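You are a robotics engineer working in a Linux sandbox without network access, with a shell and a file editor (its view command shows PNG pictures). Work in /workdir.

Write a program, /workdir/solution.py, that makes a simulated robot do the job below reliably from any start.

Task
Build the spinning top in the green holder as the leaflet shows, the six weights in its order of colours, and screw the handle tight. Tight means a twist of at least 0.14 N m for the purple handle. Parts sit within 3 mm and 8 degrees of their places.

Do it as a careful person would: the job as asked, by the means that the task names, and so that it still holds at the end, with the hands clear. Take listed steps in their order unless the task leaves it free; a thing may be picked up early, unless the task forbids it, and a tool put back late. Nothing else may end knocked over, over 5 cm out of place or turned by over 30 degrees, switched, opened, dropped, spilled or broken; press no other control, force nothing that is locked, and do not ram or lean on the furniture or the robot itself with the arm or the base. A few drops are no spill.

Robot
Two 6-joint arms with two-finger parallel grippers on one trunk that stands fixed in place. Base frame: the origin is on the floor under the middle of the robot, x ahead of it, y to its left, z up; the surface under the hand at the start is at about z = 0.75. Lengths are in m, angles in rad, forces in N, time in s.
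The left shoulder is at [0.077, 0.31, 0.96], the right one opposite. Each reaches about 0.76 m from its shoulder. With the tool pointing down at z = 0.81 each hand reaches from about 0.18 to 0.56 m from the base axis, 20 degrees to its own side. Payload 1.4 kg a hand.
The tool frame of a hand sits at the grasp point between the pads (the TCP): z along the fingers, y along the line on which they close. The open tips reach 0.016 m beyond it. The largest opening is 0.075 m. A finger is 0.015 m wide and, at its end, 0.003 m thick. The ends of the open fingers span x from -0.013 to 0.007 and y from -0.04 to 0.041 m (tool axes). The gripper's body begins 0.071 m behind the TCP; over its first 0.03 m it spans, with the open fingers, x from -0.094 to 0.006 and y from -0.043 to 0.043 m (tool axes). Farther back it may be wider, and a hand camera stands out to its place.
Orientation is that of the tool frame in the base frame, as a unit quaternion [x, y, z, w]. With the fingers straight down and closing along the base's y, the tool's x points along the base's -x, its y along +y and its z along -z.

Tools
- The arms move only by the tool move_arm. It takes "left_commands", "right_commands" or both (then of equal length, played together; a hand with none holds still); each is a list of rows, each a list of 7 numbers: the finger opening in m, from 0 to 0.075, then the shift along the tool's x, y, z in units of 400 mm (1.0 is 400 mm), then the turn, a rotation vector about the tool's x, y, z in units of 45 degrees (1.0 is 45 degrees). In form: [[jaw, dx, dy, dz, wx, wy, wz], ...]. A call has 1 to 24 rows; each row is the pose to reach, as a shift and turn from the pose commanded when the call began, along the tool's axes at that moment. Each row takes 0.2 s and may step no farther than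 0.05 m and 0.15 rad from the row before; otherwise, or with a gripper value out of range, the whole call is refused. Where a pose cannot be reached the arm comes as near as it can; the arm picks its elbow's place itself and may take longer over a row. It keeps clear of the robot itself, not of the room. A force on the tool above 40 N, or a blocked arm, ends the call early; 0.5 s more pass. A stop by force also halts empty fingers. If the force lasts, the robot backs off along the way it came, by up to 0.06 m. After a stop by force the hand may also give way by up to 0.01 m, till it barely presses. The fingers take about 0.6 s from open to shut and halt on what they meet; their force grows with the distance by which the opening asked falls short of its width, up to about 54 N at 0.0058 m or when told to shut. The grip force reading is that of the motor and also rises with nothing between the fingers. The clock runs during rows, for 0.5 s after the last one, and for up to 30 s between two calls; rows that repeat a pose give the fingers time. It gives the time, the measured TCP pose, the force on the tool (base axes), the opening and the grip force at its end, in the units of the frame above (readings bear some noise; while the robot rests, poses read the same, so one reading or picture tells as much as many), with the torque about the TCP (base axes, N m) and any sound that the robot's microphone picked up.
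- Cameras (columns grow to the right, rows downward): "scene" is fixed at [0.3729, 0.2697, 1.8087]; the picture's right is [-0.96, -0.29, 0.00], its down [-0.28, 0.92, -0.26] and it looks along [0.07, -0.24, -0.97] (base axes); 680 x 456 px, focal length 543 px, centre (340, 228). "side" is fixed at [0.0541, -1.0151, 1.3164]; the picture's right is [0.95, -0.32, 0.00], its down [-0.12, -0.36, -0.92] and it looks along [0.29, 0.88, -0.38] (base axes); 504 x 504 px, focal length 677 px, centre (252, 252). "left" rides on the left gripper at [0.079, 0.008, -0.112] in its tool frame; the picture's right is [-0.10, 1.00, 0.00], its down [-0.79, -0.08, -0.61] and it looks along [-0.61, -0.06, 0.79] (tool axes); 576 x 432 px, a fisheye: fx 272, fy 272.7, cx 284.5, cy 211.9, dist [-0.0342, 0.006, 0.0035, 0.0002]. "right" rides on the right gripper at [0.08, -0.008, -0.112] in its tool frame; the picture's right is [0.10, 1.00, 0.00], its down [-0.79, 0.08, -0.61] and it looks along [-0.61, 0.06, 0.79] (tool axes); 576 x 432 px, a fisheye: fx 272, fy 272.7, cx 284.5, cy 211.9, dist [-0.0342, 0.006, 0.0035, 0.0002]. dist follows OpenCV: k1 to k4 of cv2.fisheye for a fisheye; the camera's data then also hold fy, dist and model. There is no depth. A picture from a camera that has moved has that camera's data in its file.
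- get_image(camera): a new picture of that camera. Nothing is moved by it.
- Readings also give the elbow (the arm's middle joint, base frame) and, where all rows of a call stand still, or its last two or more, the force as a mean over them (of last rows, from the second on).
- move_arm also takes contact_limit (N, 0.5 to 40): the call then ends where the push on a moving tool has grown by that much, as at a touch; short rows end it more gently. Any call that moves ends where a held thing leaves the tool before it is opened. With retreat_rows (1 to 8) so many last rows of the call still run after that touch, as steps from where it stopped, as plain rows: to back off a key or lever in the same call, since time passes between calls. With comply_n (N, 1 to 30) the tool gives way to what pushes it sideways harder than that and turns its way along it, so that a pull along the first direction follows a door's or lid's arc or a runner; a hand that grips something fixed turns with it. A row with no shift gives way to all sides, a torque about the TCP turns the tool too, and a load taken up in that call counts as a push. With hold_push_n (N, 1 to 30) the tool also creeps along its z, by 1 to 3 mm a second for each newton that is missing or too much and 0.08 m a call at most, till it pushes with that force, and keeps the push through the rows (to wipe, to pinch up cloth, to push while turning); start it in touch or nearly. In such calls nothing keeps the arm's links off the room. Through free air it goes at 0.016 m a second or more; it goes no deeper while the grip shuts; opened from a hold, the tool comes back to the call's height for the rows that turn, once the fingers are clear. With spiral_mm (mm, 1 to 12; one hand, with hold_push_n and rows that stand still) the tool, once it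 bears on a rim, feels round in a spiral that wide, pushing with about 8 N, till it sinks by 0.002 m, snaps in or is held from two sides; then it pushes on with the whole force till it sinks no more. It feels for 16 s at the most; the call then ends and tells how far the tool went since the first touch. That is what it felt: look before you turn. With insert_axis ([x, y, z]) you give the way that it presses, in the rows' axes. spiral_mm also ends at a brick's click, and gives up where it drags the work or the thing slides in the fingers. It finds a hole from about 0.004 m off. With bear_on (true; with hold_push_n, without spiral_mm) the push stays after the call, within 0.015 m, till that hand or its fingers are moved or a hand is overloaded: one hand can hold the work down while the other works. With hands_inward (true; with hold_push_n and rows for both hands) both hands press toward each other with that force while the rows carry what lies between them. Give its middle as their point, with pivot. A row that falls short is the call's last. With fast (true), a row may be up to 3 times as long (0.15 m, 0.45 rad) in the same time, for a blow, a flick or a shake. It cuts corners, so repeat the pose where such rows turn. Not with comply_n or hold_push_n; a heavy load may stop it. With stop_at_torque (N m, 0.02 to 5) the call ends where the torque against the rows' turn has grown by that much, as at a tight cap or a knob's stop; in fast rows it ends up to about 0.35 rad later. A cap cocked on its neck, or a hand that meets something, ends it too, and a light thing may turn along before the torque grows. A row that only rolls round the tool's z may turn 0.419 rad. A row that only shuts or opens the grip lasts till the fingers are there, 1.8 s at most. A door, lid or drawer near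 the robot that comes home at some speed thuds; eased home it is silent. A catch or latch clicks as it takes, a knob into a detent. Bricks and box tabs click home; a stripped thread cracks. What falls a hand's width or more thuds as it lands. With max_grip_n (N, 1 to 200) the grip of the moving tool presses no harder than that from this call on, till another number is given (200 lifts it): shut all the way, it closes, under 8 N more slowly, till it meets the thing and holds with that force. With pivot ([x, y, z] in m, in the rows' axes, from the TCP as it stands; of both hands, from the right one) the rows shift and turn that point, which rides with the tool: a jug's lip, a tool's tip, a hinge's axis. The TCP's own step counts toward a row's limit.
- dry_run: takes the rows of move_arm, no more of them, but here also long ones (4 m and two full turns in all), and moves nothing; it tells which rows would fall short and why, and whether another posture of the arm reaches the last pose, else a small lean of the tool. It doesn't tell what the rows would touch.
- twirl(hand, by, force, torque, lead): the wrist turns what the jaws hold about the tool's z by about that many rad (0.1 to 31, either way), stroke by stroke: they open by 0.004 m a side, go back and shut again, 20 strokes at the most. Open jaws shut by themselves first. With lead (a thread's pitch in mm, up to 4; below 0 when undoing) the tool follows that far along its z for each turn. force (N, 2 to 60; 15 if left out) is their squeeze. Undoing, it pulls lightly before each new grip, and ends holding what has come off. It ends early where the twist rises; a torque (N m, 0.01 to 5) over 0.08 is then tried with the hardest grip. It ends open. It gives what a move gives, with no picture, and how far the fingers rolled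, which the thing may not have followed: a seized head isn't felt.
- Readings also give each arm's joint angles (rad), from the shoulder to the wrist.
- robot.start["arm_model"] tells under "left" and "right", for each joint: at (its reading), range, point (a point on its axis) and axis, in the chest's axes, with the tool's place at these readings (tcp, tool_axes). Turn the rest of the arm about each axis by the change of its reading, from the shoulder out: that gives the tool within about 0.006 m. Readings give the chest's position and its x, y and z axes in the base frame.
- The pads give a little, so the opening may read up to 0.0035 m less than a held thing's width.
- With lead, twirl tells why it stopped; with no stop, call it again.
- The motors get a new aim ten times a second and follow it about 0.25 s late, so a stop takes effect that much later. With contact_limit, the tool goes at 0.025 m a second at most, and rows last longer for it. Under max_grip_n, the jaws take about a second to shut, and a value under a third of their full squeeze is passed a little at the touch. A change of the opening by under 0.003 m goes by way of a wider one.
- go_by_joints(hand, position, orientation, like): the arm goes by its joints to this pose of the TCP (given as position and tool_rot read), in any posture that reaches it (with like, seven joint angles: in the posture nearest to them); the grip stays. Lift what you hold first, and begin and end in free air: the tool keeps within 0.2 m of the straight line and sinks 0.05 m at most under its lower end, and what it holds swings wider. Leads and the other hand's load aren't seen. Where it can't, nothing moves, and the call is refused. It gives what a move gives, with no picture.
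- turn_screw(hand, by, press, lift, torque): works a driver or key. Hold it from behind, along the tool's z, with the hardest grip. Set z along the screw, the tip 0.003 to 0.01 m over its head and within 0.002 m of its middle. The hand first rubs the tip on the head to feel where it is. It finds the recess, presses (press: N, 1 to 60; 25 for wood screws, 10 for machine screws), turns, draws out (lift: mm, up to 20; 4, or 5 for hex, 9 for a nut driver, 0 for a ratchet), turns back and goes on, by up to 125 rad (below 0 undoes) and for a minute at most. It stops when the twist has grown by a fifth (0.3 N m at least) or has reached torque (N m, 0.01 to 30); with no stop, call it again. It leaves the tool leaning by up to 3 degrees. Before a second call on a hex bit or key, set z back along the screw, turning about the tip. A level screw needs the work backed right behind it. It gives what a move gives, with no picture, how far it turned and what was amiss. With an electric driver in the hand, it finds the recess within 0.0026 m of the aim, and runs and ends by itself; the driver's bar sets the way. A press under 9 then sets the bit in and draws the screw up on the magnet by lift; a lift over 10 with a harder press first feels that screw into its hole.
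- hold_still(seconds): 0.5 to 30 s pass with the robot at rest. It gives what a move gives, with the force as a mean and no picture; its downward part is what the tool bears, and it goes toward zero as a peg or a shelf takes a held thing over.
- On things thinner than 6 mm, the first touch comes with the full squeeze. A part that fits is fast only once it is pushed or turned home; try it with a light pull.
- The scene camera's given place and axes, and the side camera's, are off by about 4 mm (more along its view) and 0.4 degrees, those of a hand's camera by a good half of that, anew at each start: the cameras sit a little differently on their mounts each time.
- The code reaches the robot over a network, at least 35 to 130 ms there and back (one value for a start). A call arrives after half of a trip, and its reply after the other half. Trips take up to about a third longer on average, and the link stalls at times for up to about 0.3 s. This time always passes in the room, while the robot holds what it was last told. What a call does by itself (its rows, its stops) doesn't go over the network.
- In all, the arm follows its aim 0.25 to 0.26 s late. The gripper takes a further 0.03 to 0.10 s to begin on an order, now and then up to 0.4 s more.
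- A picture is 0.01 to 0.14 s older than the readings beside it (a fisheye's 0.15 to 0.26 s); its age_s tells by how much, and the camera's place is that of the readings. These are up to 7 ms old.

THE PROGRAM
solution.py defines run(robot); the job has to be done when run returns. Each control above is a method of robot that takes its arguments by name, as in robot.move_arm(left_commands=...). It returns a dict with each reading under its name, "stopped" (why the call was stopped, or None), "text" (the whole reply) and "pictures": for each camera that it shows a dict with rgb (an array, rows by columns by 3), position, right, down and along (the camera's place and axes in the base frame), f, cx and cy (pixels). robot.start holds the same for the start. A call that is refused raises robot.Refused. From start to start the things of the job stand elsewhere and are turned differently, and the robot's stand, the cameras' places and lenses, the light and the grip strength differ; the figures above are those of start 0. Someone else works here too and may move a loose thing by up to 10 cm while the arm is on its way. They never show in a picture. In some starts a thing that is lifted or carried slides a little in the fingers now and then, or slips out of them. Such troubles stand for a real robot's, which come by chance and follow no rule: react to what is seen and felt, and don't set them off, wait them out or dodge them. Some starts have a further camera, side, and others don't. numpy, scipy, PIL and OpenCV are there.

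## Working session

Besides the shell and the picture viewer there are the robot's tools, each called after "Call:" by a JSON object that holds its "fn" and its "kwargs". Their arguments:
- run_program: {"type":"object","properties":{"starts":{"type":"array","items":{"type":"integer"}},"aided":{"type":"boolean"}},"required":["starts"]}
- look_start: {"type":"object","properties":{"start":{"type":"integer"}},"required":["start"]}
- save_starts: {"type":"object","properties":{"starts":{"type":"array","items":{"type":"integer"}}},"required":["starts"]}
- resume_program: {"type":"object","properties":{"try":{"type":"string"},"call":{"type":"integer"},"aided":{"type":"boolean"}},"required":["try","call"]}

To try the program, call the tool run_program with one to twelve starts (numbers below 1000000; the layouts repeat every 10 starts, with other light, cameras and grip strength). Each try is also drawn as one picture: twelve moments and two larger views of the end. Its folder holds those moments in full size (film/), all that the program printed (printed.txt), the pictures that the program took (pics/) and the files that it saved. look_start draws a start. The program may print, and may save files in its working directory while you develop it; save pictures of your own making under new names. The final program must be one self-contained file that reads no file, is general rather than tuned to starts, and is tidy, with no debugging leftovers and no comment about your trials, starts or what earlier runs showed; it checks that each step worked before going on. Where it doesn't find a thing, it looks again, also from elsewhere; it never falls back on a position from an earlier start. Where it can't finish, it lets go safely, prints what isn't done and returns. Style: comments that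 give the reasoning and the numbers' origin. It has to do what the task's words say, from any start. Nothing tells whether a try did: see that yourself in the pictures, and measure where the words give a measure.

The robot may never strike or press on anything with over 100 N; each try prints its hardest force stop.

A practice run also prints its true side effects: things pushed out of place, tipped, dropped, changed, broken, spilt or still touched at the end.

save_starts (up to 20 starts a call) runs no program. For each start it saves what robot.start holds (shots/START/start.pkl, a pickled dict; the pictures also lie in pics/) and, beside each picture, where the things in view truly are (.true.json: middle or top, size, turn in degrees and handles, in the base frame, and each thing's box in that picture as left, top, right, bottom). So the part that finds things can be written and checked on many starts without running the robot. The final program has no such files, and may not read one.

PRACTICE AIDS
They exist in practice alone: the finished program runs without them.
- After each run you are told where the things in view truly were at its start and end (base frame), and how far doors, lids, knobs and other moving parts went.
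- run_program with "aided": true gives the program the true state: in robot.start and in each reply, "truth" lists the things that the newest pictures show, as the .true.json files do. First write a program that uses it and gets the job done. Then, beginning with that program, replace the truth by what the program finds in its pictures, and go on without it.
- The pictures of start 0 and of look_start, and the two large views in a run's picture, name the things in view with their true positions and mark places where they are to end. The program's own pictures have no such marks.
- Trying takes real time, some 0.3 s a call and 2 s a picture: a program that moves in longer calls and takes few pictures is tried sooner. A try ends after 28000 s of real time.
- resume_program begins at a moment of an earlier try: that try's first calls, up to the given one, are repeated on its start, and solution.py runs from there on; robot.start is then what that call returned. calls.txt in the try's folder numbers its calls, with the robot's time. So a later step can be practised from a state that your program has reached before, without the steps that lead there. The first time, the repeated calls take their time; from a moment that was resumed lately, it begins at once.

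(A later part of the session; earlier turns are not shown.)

View /workdir/v/a.png

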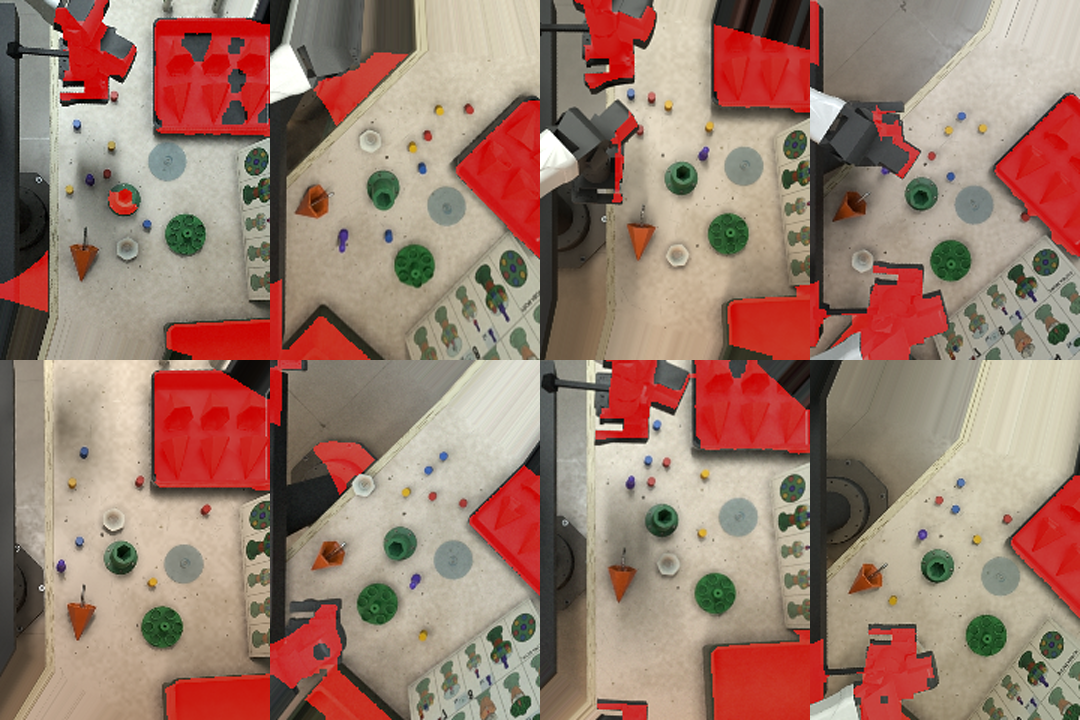

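```bash
cd /workdir && ls && wc -l src/* && cat build.sh show.sh ed.py
```

```text
__pycache__
ba0.pkl
ba3.pkl
ba7.pkl
ba9.pkl
build.sh
d_dims.py
d_find.py
d_fric.py
d_lay.py
d_leaf.py
d_plan.py
d_slam.py
dev.py
ed.py
pics
runs
shots
show.sh
solution.py
src
start0
util.py
v
    34 src/cam.py
    58 src/kin.py
   177 src/p10_geometry.py
   318 src/p20_camera.py
   143 src/p30_shapes.py
   228 src/p40_finding.py
   142 src/p50_arm.py
   228 src/p60_planning.py
   468 src/p70_job.py
    28 src/specks.py
    20 src/x1.py
    24 src/x2.py
    22 src/x3.py
    19 src/x4.py
    45 src/x_base.py
    67 src/x_dev.py
  2021 total
#!/bin/bash
# ./build.sh final | dev [resume.pkl] [experiment.py]
cd /workdir
if [ "$1" = final ]; then cat src/p*.py | grep -v '#DBG$' > solution.py
else ( cat src/p*.py; echo "RESUME='$2'"; cat src/x_dev.py $3 ) > solution.py; fi
python -m py_compile solution.py && wc -l solution.py
#!/bin/bash
# show.sh run start [from-call] [to-call] [all]
f=$(ls -d /workdir/runs/$(printf %03d $1)_*$2* | head -1)/full.txt
awk -v a=${3:-0} -v b=${4:-99999} -v all=${5:-0} '{n=$1+0} (n>=a && n<=b || n==0 && $1!~/^0/) && (all || $1!~/~/)' $f | cut -c1-${W:-170}
def sub(f,a,b,n=1):
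    import glob
    p=glob.glob('/workdir/src/'+f+'*')[0];s=open(p).read()
    assert s.count(a)>=1,('missing',a[:60]); assert n==0 or s.count(a)==n,('count',s.count(a),a[:60])
    open(p,'w').write(s.replace(a,b))
def span(f,a,b,new):
    import glob
    p=glob.glob('/workdir/src/'+f+'*')[0];s=open(p).read()
    i=s.index(a);j=s.index(b,i) if b else len(s)
    open(p,'w').write(s[:i]+new+s[j:])
```

```bash
cd /workdir && cat src/p10*.py src/p20*.py src/p30*.py
```

```text
from functools import cache, cached_property
from types import SimpleNamespace

import cv2
import numpy as np
from scipy.spatial.transform import Rotation

MM = 1e-3
DEG = np.pi / 180
TABLE = 0.75  # The table top defines the level z = 0.75 of the frame that the program works in.
UP = np.array([0.0, 0.0, 1.0])


# ---------------------------------------------------------------- geometry

def rotv(vector):
    return cv2.Rodrigues(np.asarray(vector, float))[0]


def logr(R):
    return Rotation.from_matrix(R).as_rotvec()


def unit(v):
    return v / (np.linalg.norm(v, axis=-1, keepdims=True) + 1e-12)


def wrap(angle, period=2 * np.pi):
    return (angle + period / 2) % period - period / 2


def heading(angle):
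    return np.stack([np.cos(angle), np.sin(angle), 0 * angle], -1)


def pose(R=None, p=None):
    T = np.eye(4)
    if R is not None:
        T[:3, :3] = R
    if p is not None:
        T[:3, 3] = p
    return T


def inv(T):
    return pose(T[:3, :3].T, -T[:3, :3].T @ T[:3, 3])


def apply(T, points):
    return np.asarray(points, float) @ T[:3, :3].T + T[:3, 3]


def shifted(T, shift):
    return pose(T[:3, :3], T[:3, 3] + shift)


def nudged(T, x):
    """T shifted by x[:3] and turned about its own origin by x[3:], both in the outer axes."""
    return pose(rotv(x[3:]) @ T[:3, :3], T[:3, 3] + x[:3])


def gap(A, B):
    """The nudge that takes B to A."""
    return np.r_[A[:3, 3] - B[:3, 3], logr(A[:3, :3] @ B[:3, :3].T)]


def upright(position, yaw=0.0):
    return pose(rotv(yaw * UP), position)


def yaw_of(T):
    return np.arctan2(T[1, 0] - T[0, 1], T[0, 0] + T[1, 1])


def tilt_of(T):
    return np.arccos(np.clip(T[2, 2], -1, 1))


def tool_axes(yaw, lean=0.0):
    """Fingers down and closing level, then swung out by `lean` toward the heading `yaw`."""
    return rotv(yaw * UP) @ rotv([0, -lean, 0]) @ np.diag([-1.0, 1.0, -1.0])


class Chain:
    """An arm's kinematics as read, and a model of how the true arm differs from the readings.

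    The 22 numbers of `flaw` are: six joint offsets, the give of the four loaded joints under
    gravity, a nudge of the arm's foot and a nudge of the camera on its mount.
    """

    USED = [0, 1, 3, 4, 5, 6]  # The third of the seven listed joints has no range.
    SPREAD = np.r_[np.array([0.7, 0.7, 0.7, 4, 3, 4]) * DEG,  # "2 to 6 degrees", mostly in the wrist
                   np.array([0.05, 0.1, 0.4, 0.7]) * DEG,     # per N m
                   [25 * MM] * 3, [0.3 * DEG, 1.0 * DEG, 0.2 * DEG],
                   [2.5 * MM] * 3, [0.25 * DEG] * 3]          # "a good half" of 4 mm and 0.4 degrees

    def __init__(self, model, chest_position, chest_axes):
        chest = np.array(chest_axes, float).T
        self.at = np.array(model["at"])[self.USED]
        self.range = np.array(model["range"])[self.USED]
        self.point = np.array(model["point"])[self.USED] @ chest.T + chest_position
        self.axis = unit(np.array(model["axis"])[self.USED] @ chest.T)
        axes = Rotation.from_matrix(chest @ np.array(model["tool_axes"]).T).as_matrix()
        self.tool = pose(axes, chest @ model["tcp"] + chest_position)
        self.flaw = np.zeros(22)
        # Whatever the single flaws are, together they leave the TCP only some millimetres off.
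        slope = self.true_pose(self.at, self.tool)[1][:3]
        self.prior = np.diag(self.SPREAD ** -2.0) + slope.T @ slope / (10 * MM) ** 2

    def forward(self, q):
        """The tool's pose, and a point on each joint's axis and its direction."""
        R, t = np.eye(3), np.zeros(3)
        points, axes = np.empty((6, 3)), np.empty((6, 3))
        for i in range(6):
            points[i], axes[i] = R @ self.point[i] + t, R @ self.axis[i]
            R = R @ rotv(self.axis[i] * (q[i] - self.at[i]))
            t = points[i] - R @ self.point[i]
        return pose(R, t) @ self.tool, points, axes

    @staticmethod
    def jacobian(place, points, axes):
        arm = place - points
        a, b = [1, 2, 0], [2, 0, 1]
        return np.vstack([(axes[:, a] * arm[:, b] - axes[:, b] * arm[:, a]).T, axes.T])

    @staticmethod
    def gravity(T, points, axes):
        """Gravity's torque on joints 2 to 5. The masses (kg) are guesses: the fitted give scales them."""
        middles = np.array([(points[1] + points[2]) / 2, (points[2] + points[3]) / 2, points[4],
                            apply(T, [-0.044, 0, -0.1])])
        weights = 9.8 * np.triu(np.tile([1.4, 1.0, 0.8, 0.9], (4, 1)))
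        lever = weights @ middles - weights.sum(1)[:, None] * points[1:5]
        return lever[:, 0] * axes[1:5, 1] - lever[:, 1] * axes[1:5, 0]

    def true_pose(self, q, read=None, mount=None):
        """Where the tool (or, with its mount, the camera) truly is, and the slope of that by the flaws."""
        T, points, axes = self.forward(q)
        load = self.gravity(T, points, axes)
        bent, points, axes = self.forward(q + self.flaw[:6] + np.r_[0, self.flaw[6:10] * load, 0])
        if read is not None:  # The pose is read more finely than the joint angles.
            bent = bent @ inv(T) @ read
        R = rotv(self.flaw[13:16])
        foot = pose(R, self.point[0] - R @ self.point[0] + self.flaw[10:13])
        true = foot @ bent
        slope = np.zeros((6, 22))
        if mount is not None:
            slope[:3, 16:19] = slope[3:, 19:22] = true[:3, :3]
            true = true @ nudged(mount, self.flaw[16:])
        slope[:, :6] = self.jacobian(true[:3, 3], apply(foot, points), axes @ R.T)
        slope[:, 6:10] = slope[:, 1:5] * load
        slope[:3, 10:13] = np.eye(3)
        slope[:, 13:16] = self.jacobian(true[:3, 3], self.point[:1], np.eye(3))
        return true, slope

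    def solve(self, goal, q):
        """Joint readings at which the tool truly has the pose `goal`, or None if there are none."""
        R = rotv(self.flaw[13:16])
        goal = inv(pose(R, self.point[0] - R @ self.point[0] + self.flaw[10:13])) @ goal
        # Both the read and the true angle must stay in range; at 0.24 rad the elbow is straight.
        low = self.range[:, 0] + np.maximum(self.flaw[:6], 0) + 0.03
        high = self.range[:, 1] + np.minimum(self.flaw[:6], 0) - 0.03
        low[2] = 0.45
        q = np.clip(q + self.flaw[:6], low, high)
        for _ in range(40):
            T, points, axes = self.forward(q)
            miss = np.r_[goal[:3, 3] - T[:3, 3], 0.2 * cv2.Rodrigues(goal[:3, :3] @ T[:3, :3].T)[0].ravel()]
            if miss @ miss < (0.05 * MM) ** 2:
                return q - self.flaw[:6] - np.r_[0, self.flaw[6:10] * self.gravity(T, points, axes), 0]
            J = self.jacobian(T[:3, 3], points, axes)
            J[3:] *= 0.2
            step = np.linalg.solve(J.T @ J + (1e-6 + 0.05 * miss @ miss) * np.eye(6), J.T @ miss)
            before, q = q, np.clip(q + step * min(1, 0.5 / np.abs(step).max()), low, high)
            if np.abs(q - before).max() < 2e-5:
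                break
        return None


# ---------------------------------------------------------------- cameras and their true poses

def sample(image, uv):
    """Bilinear values of a float32 image at pixel positions of any shape."""
    flat = np.asarray(uv, np.float32).reshape(-1, 2)
    grid = np.vstack([flat, np.zeros((256 - len(flat) % 256, 2), np.float32)]).reshape(-1, 256, 2)
    out = cv2.remap(image, grid, None, cv2.INTER_LINEAR, borderMode=cv2.BORDER_REPLICATE)
    return out.reshape((-1,) + image.shape[2:])[:len(flat)].reshape(np.shape(uv)[:-1] + image.shape[2:])


# Hue from and to in degrees, least saturation and least value against the table's. Under all lights
# the parts' hues lie near red 0, orange 20, yellow 47, green 140, blue 221 and purple 250.
HUES = {"red": (-22, 10, 0.28, 0.3), "orange": (10, 33, 0.5, 0.2), "yellow": (36, 62, 0.4, 0.3),
        "green": (105, 175, 0.28, 0.05), "blue": (208, 235, 0.36, 0.2), "purple": (238, 285, 0.28, 0.12)}
# A finger's wedge at several z of the tool: the x of its sloping back, and its thickness.
FINGER = np.array([(-62, -96, 27), (-47, -94, 27), (-37, -60, 21), (-22, -38, 12), (-14, -31, 8), (3, -15, 4.5),
                   (15.5, -4, 3)]).T * MM
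PAD = np.array([0, 0, 8 * MM])  # The middle of the pads' ends, in the tool frame.


def level_grid(z, step):
    """Points on a level all over what the hands can reach in front of the robot."""
    x, y = np.meshgrid(np.arange(0.12, 0.84, step), np.arange(-0.46, 0.5, step))
    return np.dstack([x, y, np.full_like(x, z)])


def edge_directions(image):
    """Cosine and sine of twice each pixel's gradient angle, fading out where there is only noise."""
    gx, gy = cv2.Sobel(image, -1, 1, 0) / 8, cv2.Sobel(image, -1, 0, 1) / 8
    xx, yy, xy = (gx * gx).sum(2), (gy * gy).sum(2), (gx * gy).sum(2)
    level = 0.5 * (xx + yy + cv2.dilate(xx + yy, np.ones((3, 3)))) + 2.0 ** 2
    return np.dstack([xx - yy, 2 * xy]) / level[..., None]


class Camera:
    """A picture with its lens. T is the camera's pose: x right, y down, z along its view."""

    def __init__(self, picture):
        self.rgb = np.asarray(picture["rgb"])
        self.h, self.w = self.rgb.shape[:2]
        axes = np.array([picture["right"], picture["down"], picture["along"]], float).T
        self.T = pose(Rotation.from_matrix(axes).as_matrix(), picture["position"])
        self.f = np.array([picture["f"], picture.get("fy", picture["f"])], float)
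        self.c = np.array([picture["cx"], picture["cy"]], float)
        self.fisheye = picture.get("model") == "fisheye"
        self.k = np.array(picture["dist"], float) if self.fisheye else None
        self.mount, self.jaw = None, None  # For a hand's camera: its pose in the tool frame, and the opening.

    def bend(self, angle):
        s = angle * angle
        return 1 + s * (self.k[0] + s * (self.k[1] + s * (self.k[2] + s * self.k[3])))

    def project(self, points):
        X = (np.asarray(points, float) - self.T[:3, 3]) @ self.T[:3, :3]
        if not self.fisheye:
            return X[..., :2] / np.maximum(X[..., 2:], MM) * self.f + self.c
        r = np.hypot(X[..., :1], X[..., 1:2]) + 1e-12
        angle = np.arctan2(r, X[..., 2:])
        return X[..., :2] / r * angle * self.bend(angle) * self.f + self.c

    def rays(self, uv):
        m = (np.asarray(uv, float) - self.c) / self.f
        if not self.fisheye:
            return unit(np.concatenate([m, np.ones_like(m[..., :1])], -1)) @ self.T[:3, :3].T
        angle = bent = np.linalg.norm(m, axis=-1, keepdims=True)
        for _ in range(6):
            angle = bent / self.bend(angle)
        return np.concatenate([unit(m) * np.sin(angle), np.cos(angle)], -1) @ self.T[:3, :3].T

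    def on_level(self, uv, z):
        d = self.rays(uv)
        return self.T[:3, 3] + d * ((z - self.T[2, 3]) / np.minimum(d[..., 2:], -1e-3))

    def slopes(self, points):
        """The points' pixels and the slopes (n, 2, 3) of these by the points' positions."""
        uv = self.project(points[:, None] + 1e-5 * np.eye(4, 3))
        return uv[:, 3], ((uv[:, :3] - uv[:, 3:]) / 1e-5).transpose(0, 2, 1)

    def covers(self, uv, margin=3):
        inside = (uv >= margin).all(-1) & (uv <= [self.w - 1 - margin, self.h - 1 - margin]).all(-1)
        if self.fisheye:  # Its picture circle is about as wide as the picture.
            inside &= np.linalg.norm(uv - self.c, axis=-1) < self.w / 2 - 6 - margin
        return inside

    def behind_fingers(self, points, margin=1.5 * MM):
        if self.mount is None:
            return np.zeros(len(points), bool)
        eye, p = self.mount[:3, 3], apply(self.mount @ inv(self.T), points)
        ray = p - eye
        hidden = -ray[:, 0] > ray[:, 2] * np.tan(53 * DEG)  # Rays flatter than this meet the gripper's body.
        for z in np.r_[np.arange(-62, 0, 4), np.arange(0, 17.1, 1.7)] * MM:
            x, y = (eye + ray * ((z - eye[2]) / np.maximum(ray[:, 2:], MM)))[:, :2].T
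            back, thickness = np.interp(z, FINGER[0], FINGER[1]), np.interp(z, FINGER[0], FINGER[2])
            out = np.abs(y) - self.jaw / 2
            hidden |= (z < p[:, 2]) & (x > back - margin) & (x < 7 * MM + margin) & (out > -margin) & (out < thickness + margin)
        return hidden

    @cached_property
    def colours(self):
        """For each colour, where the picture shows it. The table in front of the robot serves as white."""
        rgb = cv2.GaussianBlur(self.rgb.astype(np.float32), (0, 0), 0.7)
        uv = self.project(level_grid(TABLE, 10 * MM)[15:-15, 15:-15])
        table = sample(rgb, uv[self.covers(uv)]) if self.covers(uv).sum() > 50 else rgb[::8, ::8].reshape(-1, 3)
        white = np.median(table[table.mean(1) >= 0.6 * np.percentile(table.mean(1), 90)], 0)
        hue, saturation, value = cv2.split(cv2.cvtColor(rgb / (white + 1), cv2.COLOR_RGB2HSV))
        masks = {name: ((hue - low) % 360 < high - low) & (saturation > least) & (value > dark)
                 for name, (low, high, least, dark) in HUES.items()}
        masks.update(pale=(saturation < 0.33) & (value > 0.3), dark=value < 0.4)
        return {name: mask.astype(np.float32) for name, mask in masks.items()}

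    @cached_property
    def contrast(self):
        """The picture with hue stressed over brightness, so that edges of parts outdo those of shadows."""
        rgb = cv2.GaussianBlur(self.rgb.astype(np.float32), (0, 0), 0.7)
        grey = rgb.mean(2, keepdims=True)
        return 0.6 * grey + 1.3 * (rgb - grey)

    @cached_property
    def grain(self):
        return edge_directions(self.contrast)

    def shrink(self):
        """Frees what was derived from the picture."""
        for name in ("colours", "contrast", "grain"):
            self.__dict__.pop(name, None)

    def specks(self):
        """Pixels of small dark spots on even, light ground: the stains of the table top."""
        rgb = cv2.GaussianBlur(self.rgb.astype(np.float32), (0, 0), 1.0)
        grey = np.log(rgb.mean(2) + 4)
        spot = cv2.GaussianBlur(grey, (0, 0), 2.6) - cv2.GaussianBlur(grey, (0, 0), 0.6)
        grain = cv2.medianBlur(np.clip(np.abs(spot) * 4000, 0, 255).astype(np.uint8), 25) / 4000 * 1.48
        v, u = np.nonzero((spot == cv2.dilate(spot, np.ones((7, 7)))) & (spot > np.maximum(4.5 * grain, 0.012)))
        keep = self.covers(np.c_[u, v], 8)
        u, v = u[keep], v[keep]
        around = np.c_[u, v][:, None] + (7 if self.fisheye else 5) * heading(np.arange(20) * np.pi / 10)[:, :2]
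        ring, colour = sample(grey, around), sample(rgb, around)
        ground = (ring + np.roll(ring, 10, 1)) / 2  # Opposite pairs cancel the slope of a soft shadow.
        keep = ((np.ptp(ground, axis=1) < 0.6 * (ground.mean(1) - grey[v, u]) + 0.01) & (np.ptp(ring, axis=1) < 0.3)
                & ((np.ptp(colour, axis=2) / (colour.max(2) + 1)).max(1) < 0.45)
                & (colour.mean((1, 2)) > 0.33 * np.percentile(rgb[::8, ::8].mean(2), 90)))
        u, v = u[keep], v[keep]
        return np.c_[u + summit(spot[v, u - 1], spot[v, u], spot[v, u + 1]),
                     v + summit(spot[v - 1, u], spot[v, u], spot[v + 1, u])]
< truncated lines 322-365 >
...22 * self.chains.index(shot.chain) + np.arange(22)
        return np.r_[flaws, (self.head + 2 * ids[:, None] + np.arange(2)).ravel()].astype(int)

    def add(self, shot):
        """Sets the true pose of the shot's camera; returns how many known specks it shows."""
        camera = shot.camera
        camera.T = shot.expected()[0]
        uv = camera.specks()
        if camera.fisheye:  # Farther off it mostly sees things that are not the table.
            uv = uv[np.linalg.norm(camera.on_level(uv, TABLE) - camera.T[:3, 3], axis=1) < 0.55]
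        ids, new = self.recognise(shot, uv)
        known = int((ids >= 0).sum())
        if known < 4 and len(self.places) > 8:
            camera.T = shot.expected()[0]
            return 0
        new &= camera.fisheye
        ids[new] = len(self.places) + np.arange(new.sum())
        self.places = np.vstack([self.places, camera.on_level(uv[new], TABLE)])
        self.sightings = np.r_[self.sightings, np.zeros(new.sum(), int)]
        shot.ids, shot.uv = ids[ids >= 0], uv[ids >= 0]
        self.sightings[shot.ids] += 1
        for earlier in self.shots[:-2]:
            earlier.camera.shrink()
        self.shots.append(shot)
        self.forget()
        for _ in range(6):
            if self.adjust() < 1 * MM:
                break
        return known

    def forget(self):
        """A speck that twelve more pictures have not shown again was grain, or not on the table."""
        if len(self.shots) > 12:
            keep = np.ones(len(self.places), bool)
            old = self.shots[-13].ids
            keep[old] = self.sightings[old] > 1
            number = np.cumsum(keep) - 1
            for shot in self.shots:
                shot.ids, shot.uv = number[shot.ids[keep[shot.ids]]], shot.uv[keep[shot.ids]]
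            self.places, self.sightings = self.places[keep], self.sightings[keep]

    def recognise(self, shot, uv):
        """For each spot, the number of the speck that it is (or -1), and whether it is a new one.

        All specks look alike, so pairs of guesses are tried and the shift of the whole pattern
        that most other spots agree with wins.
        """
        camera = shot.camera
        ids, new = np.full(len(uv), -1), np.ones(len(uv), bool)
        shown = np.nonzero(camera.covers(camera.project(self.places), -20))[0]
        if len(shown) < 4 or len(uv) < 4:
            return ids, new
        _, slope, spread = shot.expected()
        at, by_place, by_pose = self.pixel_slopes(camera, shown)
        columns = self.columns(shot, shown)
        by_state = np.hstack([by_pose @ slope, by_place])
        state = self.covariance[np.ix_(columns, columns)]
        doubt = by_state @ state @ by_state.T + by_pose @ spread @ by_pose.T
        # The eight largest modes move the pattern as a whole; the rest is each speck's own doubt.
        values, vectors = np.linalg.eigh(doubt)
        modes = (vectors[:, -8:] * np.sqrt(np.maximum(values[-8:], 0))).reshape(-1, 2, 8)
        each = np.arange(len(shown))
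        whole = doubt.reshape(len(shown), 2, -1, 2)[each, :, each] + 0.35 ** 2 * np.eye(2)
        own = np.linalg.inv(whole - modes @ modes.transpose(0, 2, 1))
        miss = uv[None] - at[:, None]
        speck, spot = np.nonzero(np.einsum("msi,mij,msj->ms", miss, np.linalg.inv(whole), miss) < 25)
        if len(speck) < 4:
            return ids, new
        white = np.linalg.cholesky(own[speck]).transpose(0, 2, 1)
        A, b = white @ modes[speck], (white @ miss[speck, spot][..., None])[..., 0]
        H, g = (A.transpose(0, 2, 1) @ A).reshape(-1, 64), np.einsum("kij,ki->kj", A, b)
        tries = int(np.clip(len(speck) ** 2 / 8, 100, 4000))
        weights = np.zeros((tries, len(speck)))
        weights[np.arange(tries)[:, None], np.random.default_rng(0).integers(len(speck), size=(tries, 2))] = 1
        for tolerance in (10, 6, 4, 3, 3, 3):
            x = np.linalg.solve((weights @ H).reshape(-1, 8, 8) + np.eye(8), (weights @ g)[..., None])[..., 0]
            error = (((x @ A.reshape(-1, 8).T).reshape(tries, -1, 2) - b) ** 2).sum(2)
            weights = np.maximum(1 - error / tolerance ** 2, 0) ** 2
        best = (np.maximum(9 - error, 0).sum(1) - 0.5 * (x ** 2).sum(1)).argmax()
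        miss -= (modes @ x[best])[:, None]
        error = np.einsum("msi,mij,msj->ms", miss, own, miss)
        nearest = error.argmin(0)
        same = (error.min(0) < 12) & (error.argmin(1)[nearest] == np.arange(len(uv)))
        ids[same] = shown[nearest[same]]
        return ids, error.min(0) > 50

    def pixel_slopes(self, camera, ids):
        """Pixels of specks, and their slopes by the specks' places and by a nudge of the camera."""
        at, D = camera.slopes(self.places[ids])
        by_pose = np.concatenate([-D, np.cross(D, (self.places[ids] - camera.T[:3, 3])[:, None])], -1)
        by_place = np.zeros((len(ids), 2, len(ids), 2))
        by_place[np.arange(len(ids)), :, np.arange(len(ids))] = D[:, :, :2]
        return at, by_place.reshape(2 * len(ids), 2 * len(ids)), by_pose.reshape(-1, 6)

    def adjust(self):
        """One Gauss-Newton step, with each picture's pose eliminated; returns the largest shift."""
        size = self.head + 2 * len(self.places)
        H, g, later = np.eye(size), np.zeros(size), []
        for i, chain in enumerate(self.chains):
            part = slice(22 * i, 22 * i + 22)
            H[part, part], g[part] = chain.prior, -chain.prior @ chain.flaw
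        for shot in self.shots:
            T, slope, spread = shot.expected()
            at, by_place, by_pose = self.pixel_slopes(shot.camera, shot.ids)
            miss = (shot.uv - at).ravel()
            # A spot is good to 0.2 px. It counts less the worse it fits once the pose has followed.
            rest = miss - by_pose @ np.linalg.solve(by_pose.T @ by_pose + np.eye(6), by_pose.T @ miss)
            rest = (rest.reshape(-1, 2) ** 2).sum(1)
            weight = np.repeat(1 / 0.2 / np.sqrt(1 + (rest / 0.6 ** 2) ** 2), 2)
            white = np.linalg.cholesky(np.linalg.inv(spread)).T
            A = np.block([[by_pose * weight[:, None], np.zeros((len(miss), slope.shape[1])), by_place * weight[:, None]],
                          [white, -white @ slope, np.zeros((6, by_place.shape[1]))]])
            Hs, gs = A.T @ A, A.T @ np.r_[miss * weight, white @ gap(T, shot.camera.T)]
            follow = np.linalg.solve(Hs[:6, :6], np.c_[Hs[:6, 6:], gs[:6]])
            columns = self.columns(shot, shot.ids)
            H[np.ix_(columns, columns)] += Hs[6:, 6:] - Hs[6:, :6] @ follow[:, :-1]
            g[columns] += gs[6:] - Hs[6:, :6] @ follow[:, -1]
            later.append((shot.camera, columns, follow))
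        self.covariance = np.linalg.inv(H)
        x = self.covariance @ g
        for i, chain in enumerate(self.chains):
            chain.flaw += x[22 * i:22 * i + 22]
        self.places[:, :2] += x[self.head:].reshape(-1, 2)
        largest = 0.0
        for camera, columns, follow in later:
            step = follow[:, -1] - follow[:, :-1] @ x[columns]
            camera.T = nudged(camera.T, step)
            largest = max(largest, np.linalg.norm(step[:3]) + 0.3 * np.linalg.norm(step[3:]))
        return largest


# ---------------------------------------------------------------- the parts' shapes

def girth(points, six):
    """The radius of the circle, or of the hexagon with a corner on x, that passes through each point."""
    x, y = np.abs(points[:, 0]), np.abs(points[:, 1])
    return np.maximum(x + y / np.sqrt(3), y * 2 / np.sqrt(3)) if six else np.hypot(x, y)


class Piece:
    """A round or six-sided tube, given by its outer and inner (height, radius) profiles in mm."""

    def __init__(self, outer, inner=None, six=(False, False), centre=(0, 0, 0), rims=None):
        self.walls = [(np.array(p, float) * MM, s) for p, s in zip((outer, inner), six) if p is not None]
        self.centre = np.array(centre, float) * MM
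        self.rims = rims  # The heights (mm) at which the profiles have sharp edges; None for all.
        self.fixed = self.fixed_edges()

    def contains(self, points, grow=0.0):
        outer = self.walls[0][0]
        p = points - self.centre
        found = ((p[..., 2] > outer[0, 0] - grow) & (p[..., 2] < outer[-1, 0] + grow)
                 & (p[..., 0] ** 2 + p[..., 1] ** 2 < (outer[:, 1].max() + grow) ** 2))
        p = p[found]
        inside = np.ones(len(p), bool)
        for (profile, six), side in zip(self.walls, (1, -1)):
            inside &= side * (np.interp(p[:, 2], *profile.T) - girth(p, six)) > -grow
        found[found] = inside
        return found

    @staticmethod
    def line(a, b):
        n = max(1, int(np.linalg.norm(b - a) / (1.5 * MM)))
        return np.c_[a + (np.arange(n)[:, None] + 0.5) / n * (b - a), np.tile(unit(b - a), (n, 1))]

    def fixed_edges(self):
        edges = [np.zeros((0, 6))]
        for inner, (profile, six) in enumerate(self.walls):
            corners = heading(np.arange(7) * 60 * DEG)[:, None] * profile[:, 1:] + profile[:, :1] * UP
            for i, (z, r) in enumerate(profile):
                if six and i and not inner:
                    edges += [self.line(*corners[k, i - 1:i + 1]) for k in range(6)]
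                if r < 2.5 * MM or not (self.rims is None or np.isclose(z / MM, self.rims).any()):
                    continue
                if six:
                    edges += [self.line(*corners[k:k + 2, i]) for k in range(6)]
                else:
                    a = np.linspace(0, 2 * np.pi, 12 * int(np.sqrt(r / MM) + 0.7), endpoint=False)
                    edges.append(np.c_[r * heading(a) + z * UP, heading(a + np.pi / 2)])
        return np.vstack(edges)

    def edges(self, eye):
        """Rows of a point and a direction on its sharp edges and on its outline as seen from `eye`."""
        edges, eye = [self.fixed], eye - self.centre
        profile, six = self.walls[0]
        for (z0, r0), (z1, r1) in zip(profile, [] if six else profile[1:]):
            cosine = (r0 + (r1 - r0) / (z1 - z0) * (eye[2] - z0)) / np.hypot(*eye[:2])
            for side in (1, -1) if abs(cosine) < 0.9 else ():
                out = heading(np.arctan2(eye[1], eye[0]) + side * np.arccos(cosine))
                edges.append(self.line(r0 * out + z0 * UP, r1 * out + z1 * UP))
        return np.vstack(edges) + np.r_[self.centre, 0, 0, 0]


class Shape:
    """A part, standing as it does in the top, with its origin in the middle of its foot."""

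    def __init__(self, pieces, six_fold=False, stands=True, lies=None):
        self.pieces, self.six_fold = pieces, six_fold
        self.height, self.radius = np.vstack([piece.walls[0][0] for piece in pieces]).max(0)
        self.middle = self.height / 2 * UP
        self.reach = np.hypot(self.radius, self.height / 2)
        self.skin = np.vstack([piece.edges(np.array([1.0, 0, 0]))[::3, :3] for piece in pieces])
        # Points well inside the main piece: in any picture they fall on the part's own colour.
        profile = pieces[0].walls[0][0]
        z = np.linspace(profile[0, 0], profile[-1, 0], 52)[6:-6]
        self.body = 0.6 * np.interp(z, *profile.T)[:, None] * heading(2.4 * np.arange(40)) + z[:, None] * UP
        self.centre = np.average(z, weights=np.interp(z, *profile.T) ** 2) * UP
        # The ways in which it rests, with its centre over the origin. `lies` gives the two
        # (height, radius) points in mm that touch the table when it is on its side.
        self.rests = [np.eye(4)] if stands else []
        if lies is not None:
            (z0, r0), (z1, r1) = np.array(lies) * MM
            R = rotv([np.arctan2(z1 - z0, r1 - r0), 0, 0])
            self.rests.append(pose(R, np.r_[-(R @ self.centre)[:2], -(R @ [0, -r0, z0])[2]]))

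    def hides(self, points, eye, grow):
        """Whether it lies between each point and the eye, all in its own frame."""
        hidden = np.zeros(len(points), bool)
        toward = unit(eye - points)
        nearest = np.clip(((self.middle - points) * toward).sum(1), 0, np.linalg.norm(eye - points, axis=1))
        near = np.linalg.norm(points + nearest[:, None] * toward - self.middle, axis=1) < self.reach + 3 * MM
        if near.any():
            steps = np.arange(0.8 * MM, 2 * self.reach, 1.2 * MM + max(grow, 0))
            far = np.maximum(nearest[near, None] - self.reach, 0) + steps
            along = points[near, None] + far[..., None] * toward[near, None]
            hidden[near] = np.any([piece.contains(along, grow).any(1) for piece in self.pieces], 0)
        return hidden

    def edges(self, eye):
        edges = np.vstack([piece.edges(eye) for piece in self.pieces])
        return edges[~self.hides(edges[:, :3], eye, -0.1 * MM)]

    def distance(self, points):
        """Roughly how far each point is from its outside; below zero if within."""
        least = np.full(len(points), np.inf)
        for piece in self.pieces:
            (profile, six), p = piece.walls[0], points - piece.centre
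            across = girth(p, six) - np.interp(p[:, 2], *profile.T)
            along = np.maximum(profile[0, 0] - p[:, 2], p[:, 2] - profile[-1, 0])
            least = np.minimum(least, np.maximum(across * (0.87 if six else 1), along))
        return least


# The parts' measures in mm, taken from hand-camera pictures from many sides. Radii of six-sided
# walls go to the corners.
CUPS = 40.3 * heading(-np.arange(6) * 60 * DEG)  # clockwise, seen from above
HOLDER = Shape([Piece([(6, 29.3), (52, 29.3)], [(22, 9.8), (52, 21.4)], six=(False, True), rims=[6, 52]),
                Piece([(0, 46.1), (6, 46.1)])], six_fold=True)
CONE = Shape([Piece([(0, 2.6), (98.7, 40.7)], [(20, 0), (86, 27), (87, 33), (98.7, 37.6)], (True, True), rims=[98.7]),
              Piece([(60, 3.5), (155.5, 3.5)], rims=[155.5])], six_fold=True, stands=False, lies=[(0, 2.3), (98.7, 35.3)])
RING = Shape([Piece([(0, 27), (15.2, 33.5)], [(0, 8.3), (3.6, 8.3), (3.7, 13), (10, 17), (15.1, 27)], six=(True, False),
                    rims=[3.6, 3.7, 15.2])], six_fold=True)
ROTOR = Shape([Piece([(6, 57.2), (9, 57.2)]), Piece([(9, 12), (33, 12)], [(10, 4.3), (33, 4.3)], rims=[9, 33])]
              + [Piece([(9, 14.6), (17, 14.6)], [(9, 12.4), (17, 12.4)], centre=cup) for cup in CUPS], six_fold=True)
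WEIGHT = Shape([Piece([(0.4, 10.9), (21.6, 10.9)])], lies=[(0, 11), (22, 11)])
COVER = Shape([Piece([(0, 54.2), (3, 54.2)], rims=[3]),
               Piece([(3, 12), (16, 12)], [(4, 4.4), (16, 4.4)], rims=[3, 16])])
HANDLE = Shape([Piece([(0, 13.1), (13.5, 13.1), (20, 7.6), (42, 7.6), (45, 8.6), (52.5, 8.6), (56, 4)], rims=[0, 13.5, 52.5])],
               lies=[(13.5, 13.1), (52.5, 8.6)])


class Thing:
    """One part of the job. T is its pose as last seen, or None while it isn't found."""

    def __init__(self, name, shape, colour):
        self.name, self.shape, self.colour = name, shape, colour
        self.T = None
        self.built_in = False

    @property
    def centre(self):
        return apply(self.T, self.shape.centre)
```

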